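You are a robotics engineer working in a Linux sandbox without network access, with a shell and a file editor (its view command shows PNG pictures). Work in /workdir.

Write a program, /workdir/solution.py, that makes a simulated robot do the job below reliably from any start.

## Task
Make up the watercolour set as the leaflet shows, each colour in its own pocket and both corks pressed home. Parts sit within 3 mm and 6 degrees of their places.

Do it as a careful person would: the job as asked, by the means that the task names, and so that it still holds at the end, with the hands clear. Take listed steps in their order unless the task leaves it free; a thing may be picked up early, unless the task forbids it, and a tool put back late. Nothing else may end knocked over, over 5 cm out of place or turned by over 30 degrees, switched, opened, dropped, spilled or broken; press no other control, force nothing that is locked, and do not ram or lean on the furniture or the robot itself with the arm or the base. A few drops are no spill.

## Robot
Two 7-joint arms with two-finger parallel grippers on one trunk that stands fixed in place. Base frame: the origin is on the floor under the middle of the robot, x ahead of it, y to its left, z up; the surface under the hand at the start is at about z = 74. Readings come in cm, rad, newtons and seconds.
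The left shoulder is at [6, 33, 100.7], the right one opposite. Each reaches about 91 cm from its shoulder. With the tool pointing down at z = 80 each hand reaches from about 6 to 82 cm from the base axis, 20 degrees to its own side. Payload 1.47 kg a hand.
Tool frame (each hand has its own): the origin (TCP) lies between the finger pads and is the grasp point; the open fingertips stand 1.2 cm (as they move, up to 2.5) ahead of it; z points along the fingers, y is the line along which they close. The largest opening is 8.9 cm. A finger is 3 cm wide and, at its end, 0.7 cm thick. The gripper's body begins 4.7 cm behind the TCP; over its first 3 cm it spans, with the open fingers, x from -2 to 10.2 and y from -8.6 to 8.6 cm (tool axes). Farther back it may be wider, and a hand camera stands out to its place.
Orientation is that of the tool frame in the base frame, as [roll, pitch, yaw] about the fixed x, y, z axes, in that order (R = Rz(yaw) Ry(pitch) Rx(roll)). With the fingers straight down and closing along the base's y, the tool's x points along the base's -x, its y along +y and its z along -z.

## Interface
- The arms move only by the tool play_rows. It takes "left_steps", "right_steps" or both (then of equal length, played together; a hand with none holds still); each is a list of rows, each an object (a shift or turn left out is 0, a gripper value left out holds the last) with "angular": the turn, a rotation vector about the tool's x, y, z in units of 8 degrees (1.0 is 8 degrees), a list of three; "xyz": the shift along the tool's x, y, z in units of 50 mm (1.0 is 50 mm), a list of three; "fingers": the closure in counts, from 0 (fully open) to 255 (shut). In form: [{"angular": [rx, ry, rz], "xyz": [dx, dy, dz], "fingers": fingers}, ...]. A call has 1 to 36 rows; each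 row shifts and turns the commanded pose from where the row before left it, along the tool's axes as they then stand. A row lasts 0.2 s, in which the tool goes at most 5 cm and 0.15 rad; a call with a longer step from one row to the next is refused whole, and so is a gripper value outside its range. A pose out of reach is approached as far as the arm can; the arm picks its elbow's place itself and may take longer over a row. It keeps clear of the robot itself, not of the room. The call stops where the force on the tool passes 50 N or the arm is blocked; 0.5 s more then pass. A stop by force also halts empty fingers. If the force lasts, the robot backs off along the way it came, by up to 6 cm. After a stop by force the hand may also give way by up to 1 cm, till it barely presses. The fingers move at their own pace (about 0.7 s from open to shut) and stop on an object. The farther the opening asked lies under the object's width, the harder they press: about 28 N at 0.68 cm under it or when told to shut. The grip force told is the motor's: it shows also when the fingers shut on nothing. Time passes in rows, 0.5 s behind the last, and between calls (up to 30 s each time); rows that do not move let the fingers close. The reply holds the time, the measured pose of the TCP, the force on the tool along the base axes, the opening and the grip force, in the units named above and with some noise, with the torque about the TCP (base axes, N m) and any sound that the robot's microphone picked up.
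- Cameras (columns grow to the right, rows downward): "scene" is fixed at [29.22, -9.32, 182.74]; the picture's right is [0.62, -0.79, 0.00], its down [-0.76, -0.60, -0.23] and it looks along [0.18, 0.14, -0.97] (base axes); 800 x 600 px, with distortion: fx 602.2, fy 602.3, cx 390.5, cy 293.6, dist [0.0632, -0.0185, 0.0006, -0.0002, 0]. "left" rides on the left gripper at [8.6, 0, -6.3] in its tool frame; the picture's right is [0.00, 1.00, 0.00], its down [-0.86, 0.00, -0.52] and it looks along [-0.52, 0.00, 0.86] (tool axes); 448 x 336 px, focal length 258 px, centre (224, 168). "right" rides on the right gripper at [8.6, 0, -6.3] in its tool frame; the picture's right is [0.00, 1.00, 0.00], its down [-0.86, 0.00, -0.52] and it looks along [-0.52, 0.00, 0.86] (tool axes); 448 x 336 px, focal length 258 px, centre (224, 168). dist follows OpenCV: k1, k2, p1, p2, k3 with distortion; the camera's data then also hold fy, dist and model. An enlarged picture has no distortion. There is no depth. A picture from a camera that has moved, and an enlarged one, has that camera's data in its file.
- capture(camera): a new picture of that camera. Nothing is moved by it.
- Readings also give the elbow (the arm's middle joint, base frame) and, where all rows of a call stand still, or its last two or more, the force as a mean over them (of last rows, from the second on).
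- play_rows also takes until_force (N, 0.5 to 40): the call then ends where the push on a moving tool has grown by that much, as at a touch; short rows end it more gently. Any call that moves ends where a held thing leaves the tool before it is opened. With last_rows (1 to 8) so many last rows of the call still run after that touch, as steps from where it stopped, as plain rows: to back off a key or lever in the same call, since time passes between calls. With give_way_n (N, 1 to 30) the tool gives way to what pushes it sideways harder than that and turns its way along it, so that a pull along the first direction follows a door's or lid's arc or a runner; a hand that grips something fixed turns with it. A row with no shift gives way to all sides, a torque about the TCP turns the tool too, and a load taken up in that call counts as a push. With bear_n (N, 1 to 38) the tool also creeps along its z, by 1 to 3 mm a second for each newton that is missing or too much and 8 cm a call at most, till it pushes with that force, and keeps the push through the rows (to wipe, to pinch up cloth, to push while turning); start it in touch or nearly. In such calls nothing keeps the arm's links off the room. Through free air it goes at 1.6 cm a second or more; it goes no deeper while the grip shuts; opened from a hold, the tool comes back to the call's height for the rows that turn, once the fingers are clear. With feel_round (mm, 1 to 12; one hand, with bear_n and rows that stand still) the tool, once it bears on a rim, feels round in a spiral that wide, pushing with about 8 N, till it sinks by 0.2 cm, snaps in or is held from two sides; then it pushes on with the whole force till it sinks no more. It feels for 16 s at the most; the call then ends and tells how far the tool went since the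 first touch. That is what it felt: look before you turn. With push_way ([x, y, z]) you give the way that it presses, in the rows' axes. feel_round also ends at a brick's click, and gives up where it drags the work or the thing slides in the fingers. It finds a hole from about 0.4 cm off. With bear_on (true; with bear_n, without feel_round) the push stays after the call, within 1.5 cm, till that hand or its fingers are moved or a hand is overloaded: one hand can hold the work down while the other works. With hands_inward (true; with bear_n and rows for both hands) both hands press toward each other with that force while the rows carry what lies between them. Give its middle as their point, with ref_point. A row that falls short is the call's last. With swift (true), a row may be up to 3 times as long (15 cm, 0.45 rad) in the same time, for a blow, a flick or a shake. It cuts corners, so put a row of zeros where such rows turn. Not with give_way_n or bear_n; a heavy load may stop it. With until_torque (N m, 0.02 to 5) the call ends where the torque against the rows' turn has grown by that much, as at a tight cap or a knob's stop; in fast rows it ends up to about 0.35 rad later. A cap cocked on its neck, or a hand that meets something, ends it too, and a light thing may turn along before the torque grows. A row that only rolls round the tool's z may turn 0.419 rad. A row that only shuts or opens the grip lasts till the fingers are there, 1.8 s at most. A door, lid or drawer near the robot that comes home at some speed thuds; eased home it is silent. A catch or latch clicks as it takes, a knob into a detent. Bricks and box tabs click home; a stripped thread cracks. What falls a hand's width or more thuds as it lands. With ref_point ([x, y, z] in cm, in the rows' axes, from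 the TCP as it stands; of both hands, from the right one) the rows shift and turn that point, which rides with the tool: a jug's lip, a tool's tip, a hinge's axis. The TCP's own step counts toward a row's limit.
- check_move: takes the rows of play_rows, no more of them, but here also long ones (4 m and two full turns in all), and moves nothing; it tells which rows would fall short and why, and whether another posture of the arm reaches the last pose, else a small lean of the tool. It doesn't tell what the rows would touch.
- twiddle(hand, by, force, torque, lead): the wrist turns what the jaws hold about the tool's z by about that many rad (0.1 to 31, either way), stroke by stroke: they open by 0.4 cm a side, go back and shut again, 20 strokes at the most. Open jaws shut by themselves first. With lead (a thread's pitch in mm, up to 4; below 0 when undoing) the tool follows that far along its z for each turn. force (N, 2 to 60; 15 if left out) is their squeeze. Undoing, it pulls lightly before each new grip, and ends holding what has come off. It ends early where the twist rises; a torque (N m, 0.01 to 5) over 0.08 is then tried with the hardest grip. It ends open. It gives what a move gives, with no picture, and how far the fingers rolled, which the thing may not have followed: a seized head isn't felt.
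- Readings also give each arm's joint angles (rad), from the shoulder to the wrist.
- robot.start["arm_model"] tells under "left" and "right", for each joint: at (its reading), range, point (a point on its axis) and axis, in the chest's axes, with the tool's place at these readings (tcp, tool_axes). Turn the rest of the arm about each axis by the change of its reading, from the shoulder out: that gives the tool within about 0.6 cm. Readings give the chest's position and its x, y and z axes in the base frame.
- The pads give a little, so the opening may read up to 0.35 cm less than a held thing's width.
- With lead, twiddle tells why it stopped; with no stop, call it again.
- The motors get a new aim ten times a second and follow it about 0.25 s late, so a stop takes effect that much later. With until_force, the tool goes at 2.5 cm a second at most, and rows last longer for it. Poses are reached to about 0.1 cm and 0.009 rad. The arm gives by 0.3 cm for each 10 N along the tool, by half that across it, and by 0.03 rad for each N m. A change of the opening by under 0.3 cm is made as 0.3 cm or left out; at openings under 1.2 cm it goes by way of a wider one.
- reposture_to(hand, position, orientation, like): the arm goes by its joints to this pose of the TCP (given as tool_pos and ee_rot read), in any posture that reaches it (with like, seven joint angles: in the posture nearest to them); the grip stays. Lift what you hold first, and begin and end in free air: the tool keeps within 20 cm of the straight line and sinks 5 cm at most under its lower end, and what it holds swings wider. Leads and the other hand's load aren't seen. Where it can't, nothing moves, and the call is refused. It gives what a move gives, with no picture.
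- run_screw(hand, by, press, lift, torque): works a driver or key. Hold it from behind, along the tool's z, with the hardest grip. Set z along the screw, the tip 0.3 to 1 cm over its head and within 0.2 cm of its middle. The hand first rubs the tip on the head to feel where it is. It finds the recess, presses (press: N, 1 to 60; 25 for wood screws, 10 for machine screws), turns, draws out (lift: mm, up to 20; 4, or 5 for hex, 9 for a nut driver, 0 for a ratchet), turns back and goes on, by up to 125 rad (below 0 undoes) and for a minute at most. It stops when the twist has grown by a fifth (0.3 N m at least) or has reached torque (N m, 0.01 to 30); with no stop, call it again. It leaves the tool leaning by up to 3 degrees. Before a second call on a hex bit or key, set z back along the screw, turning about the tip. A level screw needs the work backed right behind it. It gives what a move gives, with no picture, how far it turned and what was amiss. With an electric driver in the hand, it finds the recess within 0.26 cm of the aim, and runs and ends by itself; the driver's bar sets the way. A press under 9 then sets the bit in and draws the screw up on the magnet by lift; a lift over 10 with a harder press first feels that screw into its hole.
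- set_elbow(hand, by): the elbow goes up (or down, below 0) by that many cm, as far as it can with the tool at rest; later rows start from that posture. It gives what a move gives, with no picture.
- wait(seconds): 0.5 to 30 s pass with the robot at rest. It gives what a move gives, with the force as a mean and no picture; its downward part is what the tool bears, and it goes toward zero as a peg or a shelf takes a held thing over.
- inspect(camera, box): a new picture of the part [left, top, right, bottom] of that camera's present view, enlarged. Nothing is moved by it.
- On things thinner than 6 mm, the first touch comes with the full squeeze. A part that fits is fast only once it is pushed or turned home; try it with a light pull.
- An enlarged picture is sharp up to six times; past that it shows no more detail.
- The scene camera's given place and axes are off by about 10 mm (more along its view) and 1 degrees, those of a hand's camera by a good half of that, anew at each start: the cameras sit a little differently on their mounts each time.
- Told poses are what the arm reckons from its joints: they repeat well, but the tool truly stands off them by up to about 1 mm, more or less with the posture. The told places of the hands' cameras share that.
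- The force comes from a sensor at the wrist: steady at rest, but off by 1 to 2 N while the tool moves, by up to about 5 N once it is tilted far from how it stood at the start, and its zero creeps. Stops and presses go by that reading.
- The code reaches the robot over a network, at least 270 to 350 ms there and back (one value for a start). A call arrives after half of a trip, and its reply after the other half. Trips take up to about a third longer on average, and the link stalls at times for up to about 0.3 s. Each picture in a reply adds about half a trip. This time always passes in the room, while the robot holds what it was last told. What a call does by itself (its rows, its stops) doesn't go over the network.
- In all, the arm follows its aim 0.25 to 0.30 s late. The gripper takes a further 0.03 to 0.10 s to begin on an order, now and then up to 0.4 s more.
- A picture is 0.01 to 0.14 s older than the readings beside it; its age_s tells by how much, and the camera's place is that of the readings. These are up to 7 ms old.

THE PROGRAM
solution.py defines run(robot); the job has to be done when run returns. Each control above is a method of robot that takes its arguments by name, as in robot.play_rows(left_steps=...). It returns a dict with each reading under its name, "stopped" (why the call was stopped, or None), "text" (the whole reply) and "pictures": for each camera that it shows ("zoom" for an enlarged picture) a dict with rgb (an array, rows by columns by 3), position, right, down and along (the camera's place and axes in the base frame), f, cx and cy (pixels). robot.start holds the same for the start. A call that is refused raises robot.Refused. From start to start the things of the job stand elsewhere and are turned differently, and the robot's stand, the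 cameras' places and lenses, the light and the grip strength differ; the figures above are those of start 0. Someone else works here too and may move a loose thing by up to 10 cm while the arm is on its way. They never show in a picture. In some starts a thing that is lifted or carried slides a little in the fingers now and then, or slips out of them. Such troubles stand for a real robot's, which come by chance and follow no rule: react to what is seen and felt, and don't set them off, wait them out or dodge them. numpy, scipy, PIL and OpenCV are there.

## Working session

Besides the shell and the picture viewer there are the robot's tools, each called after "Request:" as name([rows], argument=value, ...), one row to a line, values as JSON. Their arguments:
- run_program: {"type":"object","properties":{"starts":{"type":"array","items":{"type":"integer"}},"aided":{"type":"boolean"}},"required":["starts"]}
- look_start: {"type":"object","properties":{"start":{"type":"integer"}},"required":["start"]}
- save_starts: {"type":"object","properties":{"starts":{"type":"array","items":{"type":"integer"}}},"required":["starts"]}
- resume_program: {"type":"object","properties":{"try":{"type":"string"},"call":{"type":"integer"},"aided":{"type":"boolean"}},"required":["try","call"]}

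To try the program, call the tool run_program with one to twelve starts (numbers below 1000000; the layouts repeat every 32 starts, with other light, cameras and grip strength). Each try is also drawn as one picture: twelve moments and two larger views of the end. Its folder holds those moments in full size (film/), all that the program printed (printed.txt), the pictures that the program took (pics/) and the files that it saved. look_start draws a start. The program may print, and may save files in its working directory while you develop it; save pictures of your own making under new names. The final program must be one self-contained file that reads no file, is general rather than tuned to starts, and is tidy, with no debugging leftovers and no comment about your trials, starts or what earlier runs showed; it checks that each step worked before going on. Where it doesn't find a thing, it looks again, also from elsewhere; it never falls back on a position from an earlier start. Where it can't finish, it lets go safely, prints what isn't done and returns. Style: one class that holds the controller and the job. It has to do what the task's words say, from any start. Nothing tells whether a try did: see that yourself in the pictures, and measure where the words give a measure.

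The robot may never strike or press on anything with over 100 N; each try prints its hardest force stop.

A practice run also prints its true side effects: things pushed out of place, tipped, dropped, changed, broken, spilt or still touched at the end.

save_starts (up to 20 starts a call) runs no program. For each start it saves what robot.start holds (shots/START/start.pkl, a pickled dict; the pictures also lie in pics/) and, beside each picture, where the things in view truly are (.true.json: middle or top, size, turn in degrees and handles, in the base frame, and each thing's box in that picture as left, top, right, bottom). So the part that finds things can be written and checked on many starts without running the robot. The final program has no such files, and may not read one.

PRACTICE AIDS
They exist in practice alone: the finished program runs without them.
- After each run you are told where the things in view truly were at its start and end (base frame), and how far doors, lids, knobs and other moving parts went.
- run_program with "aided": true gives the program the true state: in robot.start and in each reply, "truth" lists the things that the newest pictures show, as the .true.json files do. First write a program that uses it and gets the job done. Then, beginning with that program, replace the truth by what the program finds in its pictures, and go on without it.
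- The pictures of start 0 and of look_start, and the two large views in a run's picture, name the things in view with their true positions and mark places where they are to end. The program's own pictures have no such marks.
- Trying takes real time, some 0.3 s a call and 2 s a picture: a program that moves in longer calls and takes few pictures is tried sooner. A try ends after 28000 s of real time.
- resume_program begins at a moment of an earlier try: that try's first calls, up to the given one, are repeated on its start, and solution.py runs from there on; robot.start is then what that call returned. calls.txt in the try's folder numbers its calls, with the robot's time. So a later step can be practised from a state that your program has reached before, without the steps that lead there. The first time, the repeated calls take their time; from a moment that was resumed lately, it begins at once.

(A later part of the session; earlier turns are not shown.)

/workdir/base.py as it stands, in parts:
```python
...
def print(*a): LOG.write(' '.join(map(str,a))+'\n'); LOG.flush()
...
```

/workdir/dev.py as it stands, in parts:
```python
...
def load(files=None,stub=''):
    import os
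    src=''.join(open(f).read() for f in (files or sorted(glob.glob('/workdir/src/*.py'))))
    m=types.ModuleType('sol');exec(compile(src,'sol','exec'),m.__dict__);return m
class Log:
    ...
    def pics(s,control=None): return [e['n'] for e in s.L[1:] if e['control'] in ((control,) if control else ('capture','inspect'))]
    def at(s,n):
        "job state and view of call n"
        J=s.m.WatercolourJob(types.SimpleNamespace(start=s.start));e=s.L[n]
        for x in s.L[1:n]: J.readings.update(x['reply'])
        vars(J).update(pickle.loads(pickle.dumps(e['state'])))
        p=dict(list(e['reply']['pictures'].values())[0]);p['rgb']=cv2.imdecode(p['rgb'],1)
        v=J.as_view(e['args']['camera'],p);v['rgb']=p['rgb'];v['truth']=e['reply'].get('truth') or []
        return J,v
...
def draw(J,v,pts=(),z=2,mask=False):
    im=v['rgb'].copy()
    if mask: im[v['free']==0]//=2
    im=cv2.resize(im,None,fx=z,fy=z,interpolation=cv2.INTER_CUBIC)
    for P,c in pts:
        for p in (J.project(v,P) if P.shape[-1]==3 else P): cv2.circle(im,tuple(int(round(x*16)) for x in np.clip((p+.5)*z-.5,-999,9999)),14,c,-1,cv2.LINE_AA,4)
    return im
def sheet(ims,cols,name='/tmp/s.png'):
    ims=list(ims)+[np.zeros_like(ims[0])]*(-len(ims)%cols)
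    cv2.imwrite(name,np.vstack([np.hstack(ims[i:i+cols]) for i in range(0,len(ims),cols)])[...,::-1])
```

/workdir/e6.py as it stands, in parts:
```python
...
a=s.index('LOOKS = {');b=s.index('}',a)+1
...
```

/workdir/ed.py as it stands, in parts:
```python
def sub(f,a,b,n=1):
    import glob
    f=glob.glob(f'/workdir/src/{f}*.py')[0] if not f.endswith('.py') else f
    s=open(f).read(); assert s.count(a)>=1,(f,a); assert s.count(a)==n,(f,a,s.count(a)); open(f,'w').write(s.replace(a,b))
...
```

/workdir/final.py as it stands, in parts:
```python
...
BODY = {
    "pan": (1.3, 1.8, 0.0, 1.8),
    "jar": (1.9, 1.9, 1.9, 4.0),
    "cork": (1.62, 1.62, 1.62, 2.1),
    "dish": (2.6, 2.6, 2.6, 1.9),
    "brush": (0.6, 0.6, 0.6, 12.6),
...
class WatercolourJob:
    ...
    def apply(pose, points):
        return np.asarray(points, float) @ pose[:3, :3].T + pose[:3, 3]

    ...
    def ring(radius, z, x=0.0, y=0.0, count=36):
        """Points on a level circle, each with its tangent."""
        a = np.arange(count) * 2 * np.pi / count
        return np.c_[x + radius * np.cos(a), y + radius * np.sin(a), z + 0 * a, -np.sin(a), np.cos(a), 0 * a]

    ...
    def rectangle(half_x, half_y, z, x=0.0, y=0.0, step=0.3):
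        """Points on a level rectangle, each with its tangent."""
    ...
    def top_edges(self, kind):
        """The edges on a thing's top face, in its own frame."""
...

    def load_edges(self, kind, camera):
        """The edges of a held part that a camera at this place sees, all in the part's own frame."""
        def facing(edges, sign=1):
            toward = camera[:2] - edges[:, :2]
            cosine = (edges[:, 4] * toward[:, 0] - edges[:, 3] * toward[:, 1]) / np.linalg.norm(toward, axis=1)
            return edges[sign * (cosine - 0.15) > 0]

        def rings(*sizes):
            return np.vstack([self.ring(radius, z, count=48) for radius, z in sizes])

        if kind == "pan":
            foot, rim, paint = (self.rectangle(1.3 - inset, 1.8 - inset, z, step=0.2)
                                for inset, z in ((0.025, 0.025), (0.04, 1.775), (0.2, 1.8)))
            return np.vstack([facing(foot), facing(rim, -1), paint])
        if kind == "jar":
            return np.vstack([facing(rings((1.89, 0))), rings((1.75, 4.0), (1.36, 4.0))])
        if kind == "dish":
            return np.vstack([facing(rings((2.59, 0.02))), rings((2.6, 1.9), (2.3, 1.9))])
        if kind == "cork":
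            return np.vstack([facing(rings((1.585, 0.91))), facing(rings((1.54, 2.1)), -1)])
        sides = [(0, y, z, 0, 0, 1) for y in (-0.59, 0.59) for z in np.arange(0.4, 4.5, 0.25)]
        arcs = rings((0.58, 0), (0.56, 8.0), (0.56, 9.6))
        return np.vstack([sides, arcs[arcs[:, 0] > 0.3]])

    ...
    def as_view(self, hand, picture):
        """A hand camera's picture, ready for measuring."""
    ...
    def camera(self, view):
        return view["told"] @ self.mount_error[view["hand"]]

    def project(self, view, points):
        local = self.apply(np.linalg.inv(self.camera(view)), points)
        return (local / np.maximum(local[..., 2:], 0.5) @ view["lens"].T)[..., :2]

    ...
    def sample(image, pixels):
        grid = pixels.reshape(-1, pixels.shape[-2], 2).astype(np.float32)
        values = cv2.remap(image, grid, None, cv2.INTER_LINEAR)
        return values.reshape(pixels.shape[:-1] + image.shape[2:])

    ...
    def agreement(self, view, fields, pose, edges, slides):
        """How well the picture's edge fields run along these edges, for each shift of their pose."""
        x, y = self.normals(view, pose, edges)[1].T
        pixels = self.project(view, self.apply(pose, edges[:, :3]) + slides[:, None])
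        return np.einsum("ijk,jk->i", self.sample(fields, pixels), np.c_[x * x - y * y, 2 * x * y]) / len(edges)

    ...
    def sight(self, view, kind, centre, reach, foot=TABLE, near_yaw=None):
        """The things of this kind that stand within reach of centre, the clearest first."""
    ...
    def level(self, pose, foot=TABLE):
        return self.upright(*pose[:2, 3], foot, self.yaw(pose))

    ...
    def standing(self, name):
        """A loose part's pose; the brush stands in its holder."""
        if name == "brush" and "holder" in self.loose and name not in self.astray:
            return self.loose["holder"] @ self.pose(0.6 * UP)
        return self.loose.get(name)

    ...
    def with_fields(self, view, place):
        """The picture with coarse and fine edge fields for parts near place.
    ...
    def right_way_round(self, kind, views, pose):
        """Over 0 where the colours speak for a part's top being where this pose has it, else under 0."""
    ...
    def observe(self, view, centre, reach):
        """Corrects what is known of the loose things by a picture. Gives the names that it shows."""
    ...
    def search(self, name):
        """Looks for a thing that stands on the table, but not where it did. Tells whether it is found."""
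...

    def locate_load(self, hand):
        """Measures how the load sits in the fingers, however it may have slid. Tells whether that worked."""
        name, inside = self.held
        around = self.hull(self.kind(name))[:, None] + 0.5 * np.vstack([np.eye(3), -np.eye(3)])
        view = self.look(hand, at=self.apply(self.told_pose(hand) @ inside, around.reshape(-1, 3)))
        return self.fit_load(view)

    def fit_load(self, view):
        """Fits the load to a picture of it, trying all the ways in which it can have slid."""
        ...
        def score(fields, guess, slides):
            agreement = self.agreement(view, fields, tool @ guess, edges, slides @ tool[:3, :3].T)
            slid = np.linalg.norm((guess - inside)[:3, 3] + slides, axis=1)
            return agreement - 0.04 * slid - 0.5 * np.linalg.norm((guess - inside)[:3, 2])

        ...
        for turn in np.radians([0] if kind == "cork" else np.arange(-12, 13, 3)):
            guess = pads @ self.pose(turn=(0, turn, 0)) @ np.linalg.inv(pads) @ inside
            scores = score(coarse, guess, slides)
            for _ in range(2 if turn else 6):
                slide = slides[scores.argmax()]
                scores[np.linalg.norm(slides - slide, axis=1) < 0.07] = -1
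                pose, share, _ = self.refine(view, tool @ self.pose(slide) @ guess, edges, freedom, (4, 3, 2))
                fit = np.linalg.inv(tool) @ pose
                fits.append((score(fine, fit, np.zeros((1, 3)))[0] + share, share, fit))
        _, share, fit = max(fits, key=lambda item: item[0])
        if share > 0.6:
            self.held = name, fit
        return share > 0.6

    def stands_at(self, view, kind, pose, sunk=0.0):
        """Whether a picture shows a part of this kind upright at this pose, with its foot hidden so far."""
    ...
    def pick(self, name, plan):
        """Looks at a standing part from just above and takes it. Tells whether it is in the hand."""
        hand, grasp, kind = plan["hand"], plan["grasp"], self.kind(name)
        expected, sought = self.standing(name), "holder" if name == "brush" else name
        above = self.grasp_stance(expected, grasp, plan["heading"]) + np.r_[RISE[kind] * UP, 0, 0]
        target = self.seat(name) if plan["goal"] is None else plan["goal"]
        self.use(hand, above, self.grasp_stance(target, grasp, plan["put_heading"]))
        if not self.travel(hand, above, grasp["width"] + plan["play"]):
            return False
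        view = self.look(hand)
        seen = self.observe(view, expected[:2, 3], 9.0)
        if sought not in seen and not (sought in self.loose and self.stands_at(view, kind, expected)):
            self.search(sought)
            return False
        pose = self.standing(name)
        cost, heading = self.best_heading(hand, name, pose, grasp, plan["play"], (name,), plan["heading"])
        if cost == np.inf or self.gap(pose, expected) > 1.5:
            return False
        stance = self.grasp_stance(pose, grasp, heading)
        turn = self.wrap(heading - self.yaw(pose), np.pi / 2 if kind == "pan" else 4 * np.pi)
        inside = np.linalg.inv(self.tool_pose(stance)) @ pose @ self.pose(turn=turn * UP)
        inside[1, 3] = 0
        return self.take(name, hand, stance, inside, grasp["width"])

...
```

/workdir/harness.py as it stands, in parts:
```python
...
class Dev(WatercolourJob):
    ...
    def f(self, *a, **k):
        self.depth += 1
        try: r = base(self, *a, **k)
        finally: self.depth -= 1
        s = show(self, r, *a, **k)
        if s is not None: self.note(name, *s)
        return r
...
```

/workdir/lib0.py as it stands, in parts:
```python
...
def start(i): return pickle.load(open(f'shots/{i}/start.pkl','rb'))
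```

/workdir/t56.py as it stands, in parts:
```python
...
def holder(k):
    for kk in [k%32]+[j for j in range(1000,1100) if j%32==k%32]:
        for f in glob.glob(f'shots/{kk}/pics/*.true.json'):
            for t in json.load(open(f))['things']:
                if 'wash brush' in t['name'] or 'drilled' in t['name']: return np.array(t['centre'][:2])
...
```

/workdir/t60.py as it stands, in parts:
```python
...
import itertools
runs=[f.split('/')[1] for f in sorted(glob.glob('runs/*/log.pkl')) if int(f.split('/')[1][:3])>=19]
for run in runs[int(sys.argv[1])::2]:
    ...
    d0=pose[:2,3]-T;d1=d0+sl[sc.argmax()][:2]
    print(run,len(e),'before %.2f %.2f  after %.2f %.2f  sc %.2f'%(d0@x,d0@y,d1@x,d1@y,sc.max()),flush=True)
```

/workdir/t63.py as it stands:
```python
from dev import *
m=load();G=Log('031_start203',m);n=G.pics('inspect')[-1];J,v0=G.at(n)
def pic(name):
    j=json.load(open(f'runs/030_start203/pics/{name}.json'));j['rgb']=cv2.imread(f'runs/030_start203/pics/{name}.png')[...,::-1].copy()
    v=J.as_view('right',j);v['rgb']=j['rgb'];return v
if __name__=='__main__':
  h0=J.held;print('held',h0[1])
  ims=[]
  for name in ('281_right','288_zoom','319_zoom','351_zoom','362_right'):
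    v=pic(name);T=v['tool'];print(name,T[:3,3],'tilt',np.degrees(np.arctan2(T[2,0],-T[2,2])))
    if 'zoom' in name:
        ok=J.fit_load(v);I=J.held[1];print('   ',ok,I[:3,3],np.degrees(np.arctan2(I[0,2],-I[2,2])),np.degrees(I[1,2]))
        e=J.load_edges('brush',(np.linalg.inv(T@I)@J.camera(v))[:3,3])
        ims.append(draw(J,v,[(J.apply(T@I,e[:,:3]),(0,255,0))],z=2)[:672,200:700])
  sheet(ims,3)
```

View /tmp/s.png

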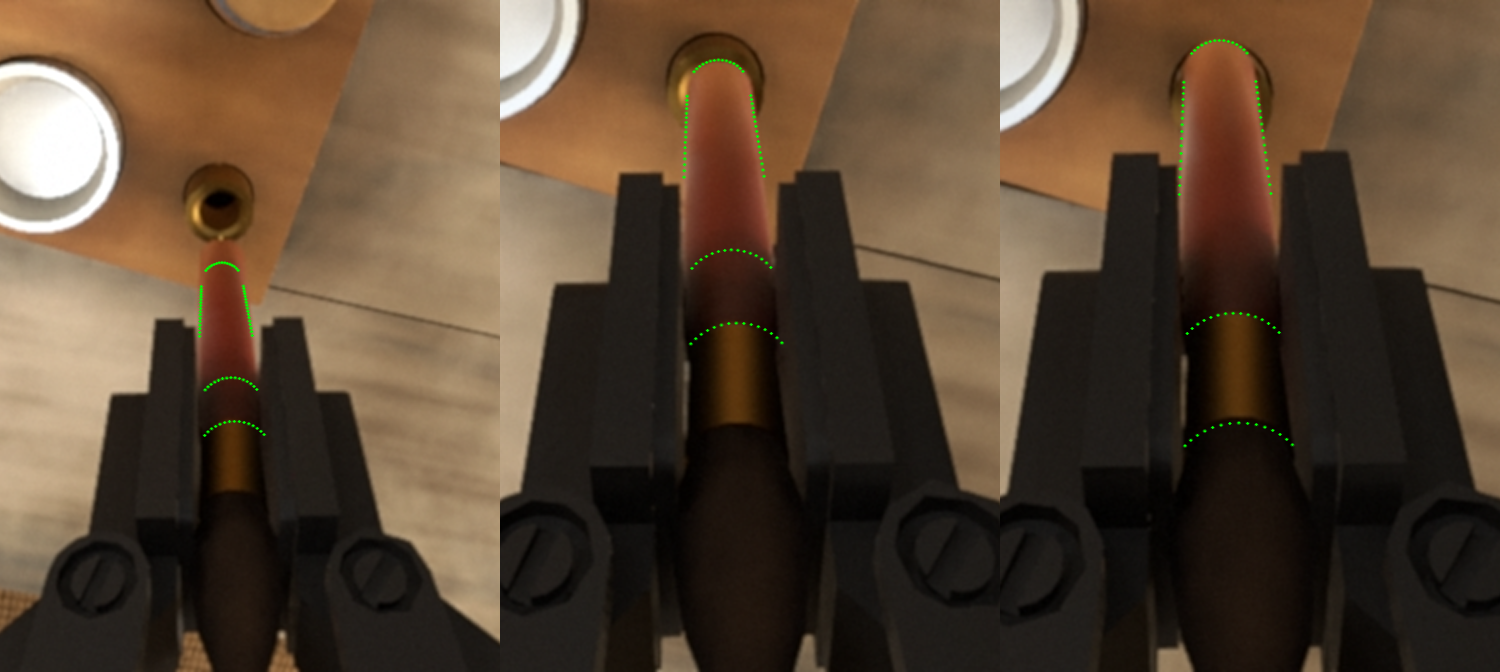

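```bash
cd /workdir; cat > t64.py <<'E'
from dev import *
import sys,re
src=''.join(open(f).read() for f in sorted(glob.glob('src/*.py')))
src=src.replace("        _, share, fit = max(fits, key=lambda item: item[0])\n","        self.fits=fits\n        _, share, fit = max(fits, key=lambda item: item[0])\n")
m=types.ModuleType('sol');exec(compile(src,'sol','exec'),m.__dict__)
G=Log('031_start203',m);n=G.pics('inspect')[-1];J,v0=G.at(n);h0=J.held
def pic(name):
    j=json.load(open(f'runs/030_start203/pics/{name}.json'));j['rgb']=cv2.imread(f'runs/030_start203/pics/{name}.png')[...,::-1].copy()
    v=J.as_view('right',j);v['rgb']=j['rgb'];return v
def desc(I): return '%s pitch %.1f'%(I[:3,3],np.degrees(np.arctan2(I[0,2],-I[2,2])))
if __name__=='__main__':
  ims=[]
  for name in ('ref','288_zoom','319_zoom','351_zoom'):
    v=v0 if name=='ref' else pic(name);J.held=h0;T=v['tool'];J.fit_load(v);print(name)
    for sc,sh,I in sorted(J.fits,key=lambda f:-f[0])[:7]: print('   %.2f %.2f'%(sc,sh),desc(I),'%.2f'%J.right_way_round('brush',[v],T@I))
    I=h0[1];e=J.load_edges('brush',(np.linalg.inv(T@I)@J.camera(v))[:3,3])
    ims.append(draw(J,v,[(J.apply(T@I,e[:,:3]),(0,255,0))],z=2)[:600,290:600])
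  sheet(ims,4)
E
python3 t64.py
```

```text
ref
   1.54 0.87 [-1.81 -0.04  8.85] pitch 11.8 1.00
   1.53 0.86 [-1.76 -0.04  8.77] pitch 12.0 1.00
   1.53 0.86 [-1.81 -0.04  8.85] pitch 11.8 1.00
   1.53 0.86 [-1.81 -0.04  8.84] pitch 11.8 1.00
   1.52 0.86 [-1.85 -0.04  8.91] pitch 11.6 1.00
   1.52 0.86 [-1.85 -0.04  8.91] pitch 11.6 1.00
   1.49 0.85 [-2.13 -0.04  9.3 ] pitch 17.4 1.00
288_zoom
   1.18 0.77 [-2.89 -0.01  9.23] pitch 21.0 1.00
   1.17 0.80 [-3.19 -0.02  9.65] pitch 24.4 0.09
   1.16 0.78 [-3.09 -0.02  9.52] pitch 24.5 0.11
   1.15 0.75 [-2.8  -0.01  9.1 ] pitch 21.2 1.00
   1.13 0.66 [-1.86 -0.04  8.92] pitch 11.5 1.00
   1.12 0.65 [-1.81 -0.04  8.84] pitch 11.7 1.00
   1.12 0.66 [-1.91 -0.04  8.99] pitch 11.3 1.00
319_zoom
   1.24 0.76 [-2.09 -0.03  9.09] pitch 18.2 1.00
   1.23 0.70 [-1.92 -0.01  8.85] pitch 12.3 1.00
   1.22 0.67 [-2.04  0.01  9.03] pitch 11.9 1.00
   1.22 0.77 [-1.41 -0.05  8.06] pitch 14.7 1.00
   1.20 0.65 [-1.99  0.    8.95] pitch 12.1 1.00
   1.19 0.67 [-2.04 -0.06  9.03] pitch 11.8 1.00
   1.19 0.65 [-1.93 -0.05  8.86] pitch 12.3 1.00
351_zoom
   1.37 0.76 [-1.64 -0.04  8.2 ] pitch 14.8 1.00
   1.30 0.72 [-1.63 -0.04  8.18] pitch 15.2 1.00
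   1.30 0.76 [-2.14 -0.03  8.92] pitch 20.8 0.06
   1.29 0.70 [-2.3  -0.06  9.2 ] pitch 12.2 1.00
   1.28 0.70 [-2.35 -0.06  9.28] pitch 12.0 1.00
   1.28 0.70 [-2.36 -0.06  9.29] pitch 12.0 1.00
   1.27 0.67 [-2.23 -0.05  9.1 ] pitch 12.5 1.00
```

View /tmp/s.png

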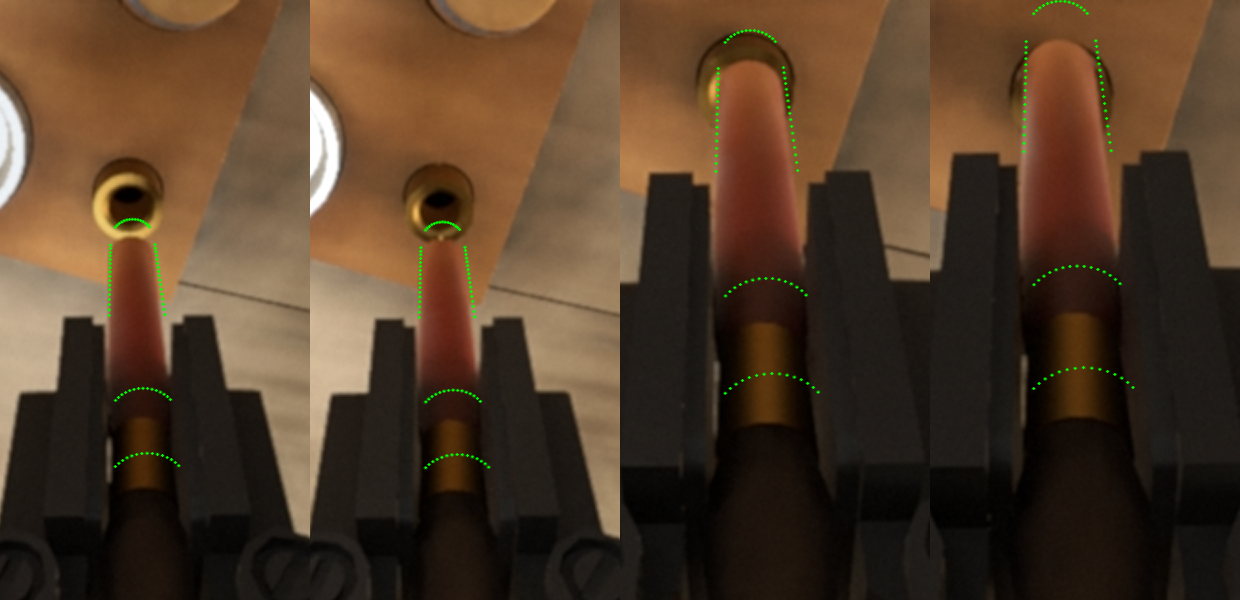

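```bash
cd /workdir; cat > t65.py <<'E'
from t64 import *
def band(J,v,pose):
    def green(*hs): return np.log(J.sample(v['image'],J.project(v,J.apply(pose,[(0.57,0,z) for z in hs])))[:,1]+8).mean()
    return green(8.3,8.8,9.3)-green(7.4,7.7,9.9,10.2)
def rep(tag,J,v):
    h=J.held;J.fit_load(v);T=v['tool']
    F=sorted([(sc,sh,I,band(J,v,T@I)) for sc,sh,I in J.fits],key=lambda f:-f[0]);a=F[0]
    b=max(F,key=lambda f:f[0]+.3*np.clip(f[3]/.5,-1,1))
    wrong=max([f for f in F if f[3]<0.1],key=lambda f:f[0],default=(0,0,0,0))
    d=lambda I:'d%s p%.1f'%((I-h[1])[:3,3],np.degrees(np.arctan2(I[0,2],-I[2,2])-np.arctan2(h[1][0,2],-h[1][2,2])))
    print(tag,'%.2f %.2f band %.2f'%(a[0],a[1],a[3]),d(a[2]),'wrong %.2f'%wrong[0],'' if b is a else '-> %.2f %.2f band %.2f '%(b[0],b[1],b[3])+d(b[2]),flush=True)
if sys.argv[1]=='0':
    for name in ('288_zoom','319_zoom','351_zoom'): J.held=h0;rep(name,J,pic(name))
runs=[f.split('/')[1] for f in sorted(glob.glob('runs/*/log.pkl')) if int(f.split('/')[1][:3])>=19]
for run in runs[int(sys.argv[1])::2]:
    G=Log(run,m)
    for n in G.pics('inspect'):
        if G.L[n]['state']['held'][0]=='brush': rep(f'{run[4:]} {n}',*G.at(n))
E
(python3 t65.py 0 > /tmp/a0 &  python3 t65.py 1 > /tmp/a1; wait); cat /tmp/a0 /tmp/a1
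```

```text
288_zoom 1.18 0.77 band -0.36 d[-1.49 -0.01  0.17] p9.0 wrong 1.18 -> 1.13 0.66 band 0.68 d[-0.46 -0.04 -0.14] p-0.5
319_zoom 1.24 0.76 band -0.33 d[-0.69 -0.03  0.04] p6.2 wrong 1.24 -> 1.23 0.70 band 0.74 d[-0.52 -0.01 -0.21] p0.3
351_zoom 1.37 0.76 band 0.73 d[-0.24 -0.04 -0.86] p2.8 wrong 1.30 
start46 271 1.45 0.86 band 0.80 d[-0.09 -0.    0.03] p-0.4 wrong 1.01 
start48 267 1.52 0.94 band 0.53 d[-0.18 -0.02  0.09] p-0.6 wrong 1.28 
start52 245 1.57 0.92 band 0.55 d[-0.26 -0.03  0.14] p-0.3 wrong 1.37 
start55 273 1.41 0.85 band 0.62 d[-0.02 -0.03 -0.06] p-0.2 wrong 0.78 
start19 471 1.54 0.86 band 0.63 d[-0.04 -0.   -0.01] p0.2 wrong 1.25 
start65 261 1.29 0.73 band 0.47 d[ 0.22  0.03 -0.39] p-0.0 wrong 1.09 
start69 287 1.49 0.90 band 0.56 d[-0.29  0.09  0.2 ] p-0.2 wrong 1.25 
start73 291 1.21 0.73 band 0.46 d[-0.11 -0.12  0.18] p-0.3 wrong 1.19 
start81 272 1.58 0.86 band 0.59 d[-0.18 -0.   -0.01] p-0.3 wrong 1.35 
start85 324 1.25 0.77 band 0.52 d[-0.19 -0.03  0.11] p-0.3 wrong 1.09 
start93 245 1.44 0.86 band 0.64 d[-0.11 -0.01  0.19] p-0.5 wrong 1.23 
start1002 265 1.60 0.89 band 0.60 d[-0.06  0.    0.08] p-0.3 wrong 1.24 
start1015 294 1.41 0.84 band 0.71 d[-0.07 -0.02 -0.02] p-0.0 wrong 0.94 
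start1045 293 1.42 0.82 band 0.57 d[-0.02  0.   -0.31] p-0.3 wrong 1.37 
start1072 281 1.34 0.84 band 0.49 d[-0.11 -0.02 -0.01] p-0.3 wrong 1.19 
start1080 254 1.49 0.85 band 0.59 d[-0.07 -0.03 -0.02] p-0.0 wrong 1.10 
start1093 272 1.51 0.87 band 0.81 d[-0.21  0.01  0.09] p-0.6 wrong 1.23 
start1008 258 1.55 0.94 band 0.56 d[-0.03  0.    0.  ] p-0.4 wrong 1.28 
start107 263 1.49 0.86 band 0.47 d[-0.46 -0.02  0.04] p-0.4 wrong 1.36 
start124 262 1.64 0.94 band 0.56 d[-0.07 -0.02 -0.1 ] p0.2 wrong 1.44 
start128 272 1.70 0.95 band 0.66 d[-0.13  0.01  0.11] p-0.3 wrong 1.37 
start131 247 1.67 0.94 band 0.53 d[-0.14  0.    0.11] p-0.4 wrong 1.42 
start135 294 1.53 0.91 band 0.63 d[-0.31 -0.05  0.19] p-0.6 wrong 1.29 
start138 263 1.71 0.97 band 0.84 d[-0.64 -0.04 -0.  ] p-0.0 wrong 1.51 
start141 261 1.58 0.89 band 0.73 d[-0.02 -0.   -0.03] p-0.1 wrong 1.27 
start150 247 1.61 0.97 band 0.68 d[-0.1  -0.    0.12] p-0.4 wrong 1.30 
start203 247 1.54 0.87 band 0.67 d[-0.42 -0.04 -0.21] p-0.2 wrong 1.49 
start47 334 1.69 0.96 band 0.57 d[-0.2   0.02  0.16] p-0.1 wrong 1.42 
start51 325 1.67 0.95 band 0.71 d[-0.21  0.    0.08] p0.0 wrong 1.25 
start54 272 1.54 0.87 band 0.70 d[-0.12  0.03 -0.01] p0.0 wrong 1.27 
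start56 252 1.46 0.86 band 0.67 d[-0.12 -0.04  0.08] p-0.1 wrong 1.04 
start15 598 1.53 0.89 band 0.59 d[-0.08 -0.02  0.  ] p-0.1 wrong 1.38 
start68 293 1.49 0.84 band 0.65 d[-0.04  0.01  0.08] p-0.3 wrong 1.21 
start72 760 1.65 0.92 band 0.61 d[-0.03  0.01 -0.  ] p0.0 wrong 1.32 
start75 320 1.41 0.85 band 0.46 d[-0.04 -0.01 -0.1 ] p-0.3 wrong 1.28 
start82 267 1.41 0.89 band 0.50 d[ 0.02  0.   -0.37] p2.4 wrong 1.36 
start91 254 1.69 0.94 band 0.60 d[-0.01 -0.02  0.  ] p-0.2 wrong 1.35 
start95 269 1.66 0.92 band 0.71 d[-0.05 -0.04  0.01] p-0.4 wrong 1.35 
start1032 274 1.64 0.94 band 0.65 d[-0.16  0.01  0.16] p0.1 wrong 1.45 
start1054 251 1.68 0.97 band 0.67 d[-0.2  -0.03  0.11] p-0.3 wrong 1.40 
start1074 255 1.61 0.91 band 0.66 d[-0.08  0.    0.07] p-0.0 wrong 1.36 
start1090 274 1.71 0.95 band 0.61 d[-0.01  0.01  0.05] p-0.1 wrong 1.28 
start72 279 1.65 0.92 band 0.65 d[-0.05  0.01 -0.04] p-0.1 wrong 1.35 
start1045 292 1.48 0.84 band 0.51 d[-0.76 -0.01  0.1 ] p-0.3 wrong 1.39 
start121 245 1.66 0.95 band 0.67 d[-0.12 -0.05  0.06] p-0.1 wrong 1.35 
start126 251 1.66 0.94 band 0.65 d[-0.48 -0.   -0.12] p0.3 wrong 1.49 
start130 252 1.76 0.97 band 0.74 d[-0.13  0.01 -0.06] p-0.1 wrong 1.41 
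start134 299 1.62 0.92 band 0.67 d[-0.14  0.02  0.03] p-0.4 wrong 1.26 
start137 283 1.46 0.87 band 0.42 d[ 0.16  0.02 -0.3 ] p-0.2 wrong 1.39 
start140 339 1.60 0.91 band 0.57 d[-0.02 -0.02 -0.01] p-0.2 wrong 1.28 
start148 255 1.65 0.92 band 0.60 d[-0.13  0.   -0.03] p-0.1 wrong 1.41 
start154 281 1.48 0.78 band 0.68 d[-0.81  0.01 -0.03] p-0.4 wrong 1.35 
```

```bash
cd /workdir; cat ed.py; cat > t66.py <<'E'
from t56 import *
import itertools
runs=[f.split('/')[1] for f in sorted(glob.glob('runs/*/log.pkl')) if int(f.split('/')[1][:3])>=19]
for run in runs[int(sys.argv[1])::2]:
    G=Log(run,m);k=int(run.split('start')[1]);T=holder(k)
    r=[int(l[1:].split()[0]) for l in open(f'runs/{run}/out.txt') if 'plan brush' in l]
    if not r: continue
    n=min(p for p in G.pics('capture') if p>r[-1]);J,v=G.at(n)
    S=J.sight(v,'holder',T,9)
    if not S: print(run,'none');continue
    pose=J.level(S[0]['pose'])
    cam=(np.linalg.inv(pose)@J.camera(v))[:3,3]
    foot=J.rectangle(3,3,0);to=cam[:2]-foot[:,:2];foot=foot[foot[:,4]*to[:,0]-foot[:,3]*to[:,1]>0]
    hole=J.ring(0.68,3.0,count=48);hole=hole[hole[:,:2]@cam[:2]>0]
    sl=np.array(list(itertools.product(*[np.linspace(-.9,.9,37)]*2,[0])))
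    y=v['tool'][:2,1];x=np.array([y[1],-y[0]]);d0=pose[:2,3]-T;out=[d0@x,d0@y]
    f=J.with_fields(v,pose[:3,3])['fine']
    for e in (np.vstack([J.top_edges('holder'),foot]),np.vstack([J.top_edges('holder'),foot,hole]),np.vstack([J.top_edges('holder'),foot,hole,hole])):
        d1=d0+sl[J.agreement(v,f,pose,e,sl).argmax()][:2];out+=[d1@x,d1@y]
    print(run[4:].ljust(10),*['%5.2f'%o for o in out],flush=True)
E
(python3 t66.py 0 > /tmp/a0 &  python3 t66.py 1 > /tmp/a1; wait); cat /tmp/a0 /tmp/a1 | python3 -c "
import sys,numpy as np
L=[l.split() for l in sys.stdin];print([l for l in L if len(l)<5]);L=[l for l in L if len(l)>5];A=np.array([l[1:] for l in L],float)
print(len(A),np.sqrt((A**2).mean(0)).round(2),abs(A).max(0))
for l,a in zip(L,A):
    if abs(a).max()>.25: print(*l)"
```

```text
def sub(f,a,b,n=1):
    import glob
    f=glob.glob(f'/workdir/src/{f}*.py')[0] if not f.endswith('.py') else f
    s=open(f).read(); assert s.count(a)>=1,(f,a); assert s.count(a)==n,(f,a,s.count(a)); open(f,'w').write(s.replace(a,b))
def rep(name,new):
    "replace a method by name"
    import glob,re
    for f in glob.glob('/workdir/src/*.py'):
        s=open(f).read()
        m=re.search(r'(    @staticmethod\n)?    def '+name+r'\(.*?(?=\n    (def |@|# ---)|\Z)',s,re.S)
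        if m:
            t=s[:m.start()]+(new.strip('\n')+'\n' if new else '')+s[m.end()+(0 if new else 1):]
            open(f,'w').write(t);return
    raise KeyError(name)
[['029_start137', 'none']]
53 [0.23 0.13 0.12 0.1  0.1  0.08 0.1  0.09] [0.68 0.41 0.68 0.25 0.3  0.23 0.24 0.27]
start48 -0.47 -0.15 -0.08 0.02 -0.13 0.01 -0.13 0.01
start65 -0.52 0.37 -0.09 0.02 -0.12 0.06 -0.16 0.09
start69 -0.12 0.23 -0.12 0.23 -0.17 0.22 -0.18 0.27
start73 -0.68 0.17 -0.68 0.17 -0.30 0.03 -0.24 0.07
start85 -0.39 0.41 -0.03 0.24 -0.08 0.23 -0.08 0.23
start1045 -0.46 0.15 0.01 -0.12 -0.05 -0.07 -0.10 -0.07
start107 -0.37 -0.02 -0.07 -0.12 -0.07 -0.07 -0.07 -0.07
start138 -0.52 -0.38 0.08 -0.25 0.02 -0.21 0.02 -0.21
start203 -0.49 -0.06 -0.09 -0.16 -0.14 -0.16 -0.14 -0.16
start75 -0.45 0.05 -0.10 -0.05 -0.15 -0.05 -0.15 -0.05
start1054 -0.46 -0.30 -0.11 -0.04 -0.16 -0.04 -0.16 0.01
start1045 -0.44 0.20 -0.07 -0.08 -0.07 -0.03 -0.07 -0.03
start130 -0.31 0.07 -0.10 -0.17 -0.10 -0.17 -0.15 -0.16
```

```bash
cd /workdir; python3 - <<'E'
from ed import *
sub('30','''    def load_edges(self, kind, camera):
        """The edges of a held part that a camera at this place sees, all in the part's own frame."""
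        def facing(edges, sign=1):
            toward = camera[:2] - edges[:, :2]
            cosine = (edges[:, 4] * toward[:, 0] - edges[:, 3] * toward[:, 1]) / np.linalg.norm(toward, axis=1)
            return edges[sign * (cosine - 0.15) > 0]

        def rings''','''    @staticmethod
    def facing(edges, camera, sign=1):
        """Those of these level edges whose outer side faces the camera; with a sign of -1, the others."""
        toward = camera[:2] - edges[:, :2]
        cosine = (edges[:, 4] * toward[:, 0] - edges[:, 3] * toward[:, 1]) / np.linalg.norm(toward, axis=1)
        return edges[sign * (cosine - 0.15) > 0]

    def load_edges(self, kind, camera):
        """The edges of a held part that a camera at this place sees, all in the part's own frame."""
        def rings''')
sub('30','[facing(foot), facing(rim, -1), paint]','[self.facing(foot, camera), self.facing(rim, camera, -1), paint]')
sub('30','facing(rings((1.89, 0)))','self.facing(rings((1.89, 0)), camera)')
sub('30','facing(rings((2.59, 0.02)))','self.facing(rings((2.59, 0.02)), camera)')
sub('30','[facing(rings((1.585, 0.91))), facing(rings((1.54, 2.1)), -1)]','[self.facing(rings((1.585, 0.91)), camera), self.facing(rings((1.54, 2.1)), camera, -1)]')
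sub('80','''    def locate_load(self, hand):''','''    def locate_holder(self, view):
        """Corrects the holder's place by a close picture of its top, its foot and its hole."""
        pose, (half_x, half_y, _, top) = self.loose["holder"], BODY["holder"]
        camera = (np.linalg.inv(pose) @ self.camera(view))[:3, 3]
        edges = self.facing(np.vstack([self.rectangle(half_x, half_y, 0), self.ring(0.68, top, count=96)]), camera)
        slides = np.array(list(itertools.product(*[np.linspace(-0.9, 0.9, 37)] * 2, [0])))
        fields = self.with_fields(view, pose[:3, 3])["fine"]
        scores = self.agreement(view, fields, pose, np.vstack([self.top_edges("holder"), edges]), slides)
        self.loose["holder"] = self.pose(slides[scores.argmax()]) @ pose

    def locate_load(self, hand):''')
sub('80','''                fits.append((score(fine, fit, np.zeros((1, 3)))[0] + share, share, fit))
        _, share, fit = max(fits, key=lambda item: item[0])
        if share > 0.6:
            self.held = name, fit
        return share > 0.6
''','''                colours = 0.3 * self.ferrule_fits(view, pose) if kind == "brush" else 0.0
                fits.append((score(fine, fit, np.zeros((1, 3)))[0] + share + colours, share, fit))
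        _, share, fit = max(fits, key=lambda item: item[0])
        trusted = share > (0.5 if kind == "brush" else 0.6)
        if trusted:
            self.held = name, fit
        return trusted

    def ferrule_fits(self, view, pose):
        """From -1 to 1, how plainly the held brush's brass lies between its handle and its hair at this pose."""
        def green(*heights):
            pixels = self.project(view, self.apply(pose, [(0.57, 0, z) for z in heights]))
            return np.log(self.sample(view["image"], pixels)[:, 1] + 8).mean()

        return np.clip((green(8.3, 8.8, 9.3) - green(7.4, 7.7, 9.9, 10.2)) / 0.4, -1, 1)
''')
sub('80','''        if sought not in seen and not (sought in self.loose and self.stands_at(view, kind, expected)):
            self.search(sought)
            return False
        pose = self.standing(name)
''','''        if name == "brush" and sought in self.loose:
            self.locate_holder(view)
        pose = self.standing(name)
        if sought not in seen and not (sought in self.loose and self.stands_at(view, kind, pose)):
            self.search(sought)
            return False
''')
E
cat > t67.py <<'E'
from t56 import *
runs=[f.split('/')[1] for f in sorted(glob.glob('runs/*/log.pkl')) if int(f.split('/')[1][:3])>=19]
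for run in runs[int(sys.argv[1])::2]:
    G=Log(run,m);k=int(run.split('start')[1]);T=holder(k)
    r=[int(l[1:].split()[0]) for l in open(f'runs/{run}/out.txt') if 'plan brush' in l]
    if not r: continue
    n=min(p for p in G.pics('capture') if p>r[-1]);J,v=G.at(n)
    d0=J.loose['holder'][:2,3]-T
    seen=J.observe(v,J.loose['holder'][:2,3],9.0);J.locate_holder(v);d1=J.loose['holder'][:2,3]-T
    st=J.stands_at(v,'brush',J.standing('brush'))
    n=min(p for p in G.pics('inspect') if p>r[-1]);J,v=G.at(n);h=J.held[1];ok=J.fit_load(v);I=J.held[1]
    print(run[4:].ljust(10),int('holder' in seen),int(st),int(ok),'%.2f %.2f'%(np.linalg.norm(d0),np.linalg.norm(d1)),'%.1f'%np.degrees(np.arctan2(I[0,2],-I[2,2])-np.arctan2(h[0,2],-h[2,2])),flush=True)
E
(python3 t67.py 0 > /tmp/a0 &  python3 t67.py 1 > /tmp/a1; wait); cat /tmp/a0 /tmp/a1 | paste - - -; python3 t63.py
```

```text
start46    1 1 1 0.10 0.04 -0.4	start48    1 1 1 0.07 0.13 -0.6	start52    1 1 1 0.18 0.06 -0.3
start55    1 1 1 0.17 0.17 -0.2	start47    1 1 1 0.19 0.07 -0.1	start51    1 1 1 0.15 0.12 0.0
start54    1 1 1 0.14 0.17 0.0	start56    1 1 1 0.04 0.07 -0.1	start15    1 1 1 0.16 0.10 -0.1
held [[ 0.98 -0.    0.21 -1.4 ]
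 [-0.   -1.    0.    0.  ]
 [ 0.21 -0.   -0.98  9.06]
 [ 0.    0.    0.    1.  ]]
281_right [ 77.68 -33.07  91.61] tilt 11.735212933128306
288_zoom [ 62.93 -18.79  89.83] tilt 11.991750061230716
    True [-1.86 -0.04  8.92] 11.452525046504572 -0.052544759524716204
319_zoom [ 62.32 -19.    90.47] tilt 24.371398083227866
    True [-2.07  0.01  9.08] 11.685927526855503 -0.16799824447251416
351_zoom [ 62.52 -18.79  90.8 ] tilt 27.244831103802696
    True [-1.68 -0.03  8.26] 14.882609392622168 -0.24227361222860186
362_right [ 61.4  -19.16  93.99] tilt 27.213075075213478Traceback (most recent call last):
  File "/workdir/t67.py", line 11, in <module>
    n=min(p for p in G.pics('inspect') if p>r[-1]);J,v=G.at(n);h=J.held[1];ok=J.fit_load(v);I=J.held[1]
ValueError: min() iterable argument is empty
Traceback (most recent call last):
  File "/workdir/t67.py", line 11, in <module>
    n=min(p for p in G.pics('inspect') if p>r[-1]);J,v=G.at(n);h=J.held[1];ok=J.fit_load(v);I=J.held[1]
ValueError: min() iterable argument is empty
```

```bash
cd /workdir; grep -A6 "pick brush" runs/021_start82/out.txt | cut -c1-200; sed -i 's/>=19\]/>=19 and "020_" not in f]/' t67.py; (python3 t67.py 0 > /tmp/a0 &  python3 t67.py 1 > /tmp/a1; wait); cat /tmp/a0 /tmp/a1 | paste - - -
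```

```text
[265 547s] pick brush True 1.19 (brush <0.00 0.00 8.89 y-0.0 t0.0>)
[267 549s]   locate_load True [0.02 0.   8.52] (1.00 -0.00 0.04) <65.96 -5.73 81.03 y24.0 t2.1> 
[268 549s]   locate_block True <69.60 6.70 74.10 y-90.5 t0.1> 
[270 558s]   lower_in brush True 0.41
[273 562s]   locate_block True <69.61 6.65 74.08 y-90.4 t0.1> 
[273 562s] insert brush True 
[275 565s] locate_block True <69.51 6.64 73.98 y-90.4 t0.0> 
start46    1 1 1 0.10 0.04 -0.4	start48    1 1 1 0.07 0.13 -0.6	start52    1 1 1 0.18 0.06 -0.3
start55    1 1 1 0.17 0.17 -0.2	start65    1 1 1 0.08 0.05 -0.0	start69    1 1 1 0.30 0.28 -0.2
start73    0 1 1 0.03 0.13 -0.3	start81    1 1 1 0.03 0.08 -0.3	start85    1 1 1 0.03 0.25 -0.3
start93    1 1 1 0.03 0.04 -0.5	start1002  1 1 1 0.05 0.06 -0.3	start1015  1 1 1 0.27 0.15 -0.0
start1045  1 1 1 0.07 0.09 -0.3	start1072  1 1 1 0.13 0.10 -0.3	start1080  1 1 1 0.53 0.06 -0.0
start1093  1 1 1 0.05 0.10 -0.6	start1008  1 1 1 0.05 0.10 -0.4	start107   1 1 1 0.09 0.10 -0.4
start124   1 1 1 0.13 0.15 0.2	start128   1 1 1 0.08 0.13 -0.3	start131   1 1 1 0.25 0.23 -0.4
start135   1 1 1 0.03 0.07 -0.6	start138   1 1 1 0.14 0.21 -0.0	start141   1 1 1 0.07 0.03 -0.1
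start150   1 1 1 0.05 0.01 -0.4	start203   1 1 1 0.19 0.22 -0.2	start47    1 1 1 0.19 0.07 -0.1
start51    1 1 1 0.15 0.12 0.0	start54    1 1 1 0.14 0.17 0.0	start56    1 1 1 0.04 0.07 -0.1
start68    1 1 1 0.10 0.05 -0.3	start72    1 1 1 0.00 0.04 0.0	start75    1 1 1 0.22 0.16 -0.3
start82    1 1 1 0.13 0.11 2.4	start91    1 1 1 0.08 0.10 -0.2	start95    1 1 1 0.05 0.09 -0.4
start1032  1 1 1 0.03 0.03 0.1	start1054  1 1 1 0.10 0.13 -0.3	start1074  1 1 1 0.01 0.09 -0.0
start1090  1 1 1 0.11 0.07 -0.1	start72    1 1 1 0.02 0.03 -0.1	start1045  1 1 1 0.02 0.08 -0.3
start121   1 1 1 0.19 0.18 -0.1	start126   1 1 1 0.03 0.13 0.3	start130   1 1 1 0.10 0.23 -0.1
start134   1 1 1 0.07 0.09 -0.4	start137   0 1 1 0.08 0.09 -0.2	start140   1 1 1 0.09 0.07 -0.2
start148   1 1 1 0.06 0.06 -0.1	start154   1 1 1 0.11 0.05 -0.4	
```

```bash
cd /workdir; python3 - <<'E'
import glob,re,numpy as np
rows=[]
for f in sorted(glob.glob('runs/*/out.txt')):
    if int(f[5:8])<12: continue
    cur=None;L=open(f).read().split('\n')
    for i,l in enumerate(L):
        m=re.search(r'pick (.*) True \S+ \((.*) <(\S+) (\S+) (\S+) y(\S+) t(\S+)>\)',l)
        if m: cur=(m[1],np.array([float(m[k]) for k in (3,4,5)]),float(m[7]))
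        m=re.search(r'locate_load True \[\s*(\S+)\s+(\S+)\s+(\S+)\s*\] \((\S+) (\S+) (\S+)\) <.* t(\S+)>',l)
        if m and cur:
            d=np.array([float(m[k]) for k in (1,2,3)])-cur[1];nxt=next((x for x in L[i:] if 'lower' in x),'')
            nb=0
            for x in L[i:]:
                if 'bearing' in x: nb+=1
                if 'lower' in x: break
            rows.append((f[5:-8],cur[0],d,float(m[7]),nxt.split()[-1] if nxt else '',nb));cur=None
print(len(rows))
for r in rows:
    if r[3]>2 or r[2][2]>0.45: print(r[0],r[1],r[2].round(2),r[3],r[4],r[5])
E
```

```text
936
012_start21 red pan [-0.04 -0.01 -0.05] 2.9 0.06 0
012_start9 second cork [-0.2  -0.03  0.54] 0.5 -0.04 0
015_start28 black pan [0.05 0.05 0.45] 0.2 0.02 0
015_start3 brush [-8.01  0.08 -6.83] 3.1 2.09 0
018_start10 black pan [-0.18  0.01  0.13] 4.2 -0.09 0
018_start13 blue pan [-0.14  0.03  0.12] 3.5 0.36 0
018_start13 green pan [-0.16  0.04  0.14] 3.5 -0.04 0
018_start6 pink pan [-0.09  0.02 -0.06] 3.7 0.10 0
018_start6 purple pan [-0.14  0.    0.52] 2.7 -0.04 0
019_start47 blue pan [-0.19 -0.02  0.1 ] 3.8 -0.04 0
019_start48 orange pan [ 0.04 -0.01  0.33] 2.4 0.02 0
019_start52 red pan [-0.   -0.04  0.05] 2.3 0.01 0
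019_start55 green pan [-0.19 -0.04  0.05] 3.6 0.08 0
020_start15 blue pan [-0.06  0.    0.58] 0.1 -0.05 0
020_start19 dish [-0.08 -0.01  0.77] 0.5 -0.07 0
020_start26 black pan [-0.17  0.06  0.13] 3.7 0.08 0
021_start69 yellow pan [0.   0.1  0.53] 0.1 -0.10 0
021_start69 purple pan [-0.22  0.09  0.7 ] 0.7 -0.02 0
021_start75 dish [ 0.   -0.03  0.62] 1.1 0.05 0
021_start82 brush [ 0.02  0.   -0.37] 2.1 0.41 0
027_start1002 red pan [0.   0.   0.05] 4.3 0.06 0
027_start1008 yellow pan [-0.03  0.01  0.54] 0.2 0.03 0
027_start1015 black pan [-0.04  0.01  0.1 ] 2.8 0.02 0
027_start1032 red pan [-0.11  0.03  0.49] 0.2 -0.07 0
027_start1045 yellow pan [-0.12 -0.    0.08] 2.3 -0.10 0
027_start1045 orange pan [-0.04 -0.   -0.01] 2.6 -0.05 0
028_start1045 blue pan [-0.09 -0.02  0.47] 0.5 -0.03 0
028_start107 pink pan [ 0.   -0.04 -0.08] 3.2 0.07 0
028_start107 blue pan [ 0.02 -0.04  0.01] 2.6 0.10 0
028_start107 dish [ 0.02 -0.02  0.68] 0.2 -0.03 0
029_start140 yellow pan [-0.05 -0.02  0.  ] 2.6 0.04 0
029_start140 pink pan [-0.14  0.01  0.2 ] 5.8 0.13 0
031_start203 pink pan [ 0.03 -0.05 -0.02] 3.4 0.04 0
```

```bash
cd /workdir; cat > t68.py <<'E'
import sys,glob,re,cv2,numpy as np
"for each grip followed by a search: the picture before the grip and the one before the next grip"
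ims=[]
for run in sys.argv[1:]:
    d='runs/'+run;L=[l.split() for l in open(d+'/calls.txt')]
    s=''.join({'play_rows':'.','capture':'C','inspect':'I','reposture_to':'R'}.get(l[3],'?') for l in L if len(l)>3)
    pics=sorted(f for f in glob.glob(d+'/pics/*.png') if '/000_' not in f);idx=[i for i,c in enumerate(s) if c in 'CI'];assert len(pics)==len(idx)
    for m in re.finditer(r'C(\.{6,8})C((\.{1,2}C){3,})',s):
        row=[pics[idx.index(m.start())],pics[idx.index(m.end(1))],pics[idx.index(m.end()-1)]];print(run,m.start()+1,len(m[1]))
        r=[cv2.resize(cv2.imread(f),(300,225)) for f in row];cv2.putText(r[0],f'{run[4:]} {m.start()+1} n{len(m[1])}',(3,16),0,.55,(0,255,255),2);ims.append(np.hstack(r))
ims+=[0*ims[0]]*(len(ims)%2)
cv2.imwrite('/tmp/s.png',np.vstack([np.hstack(ims[i:i+2]) for i in range(0,len(ims),2)]))
E
python3 t68.py 030_start221 030_start222 030_start219 030_start217 030_start196
```

```text
030_start221 60 6
030_start221 91 6
030_start221 164 6
030_start222 61 6
030_start222 124 6
030_start219 118 6
030_start217 46 7
030_start196 170 7
```

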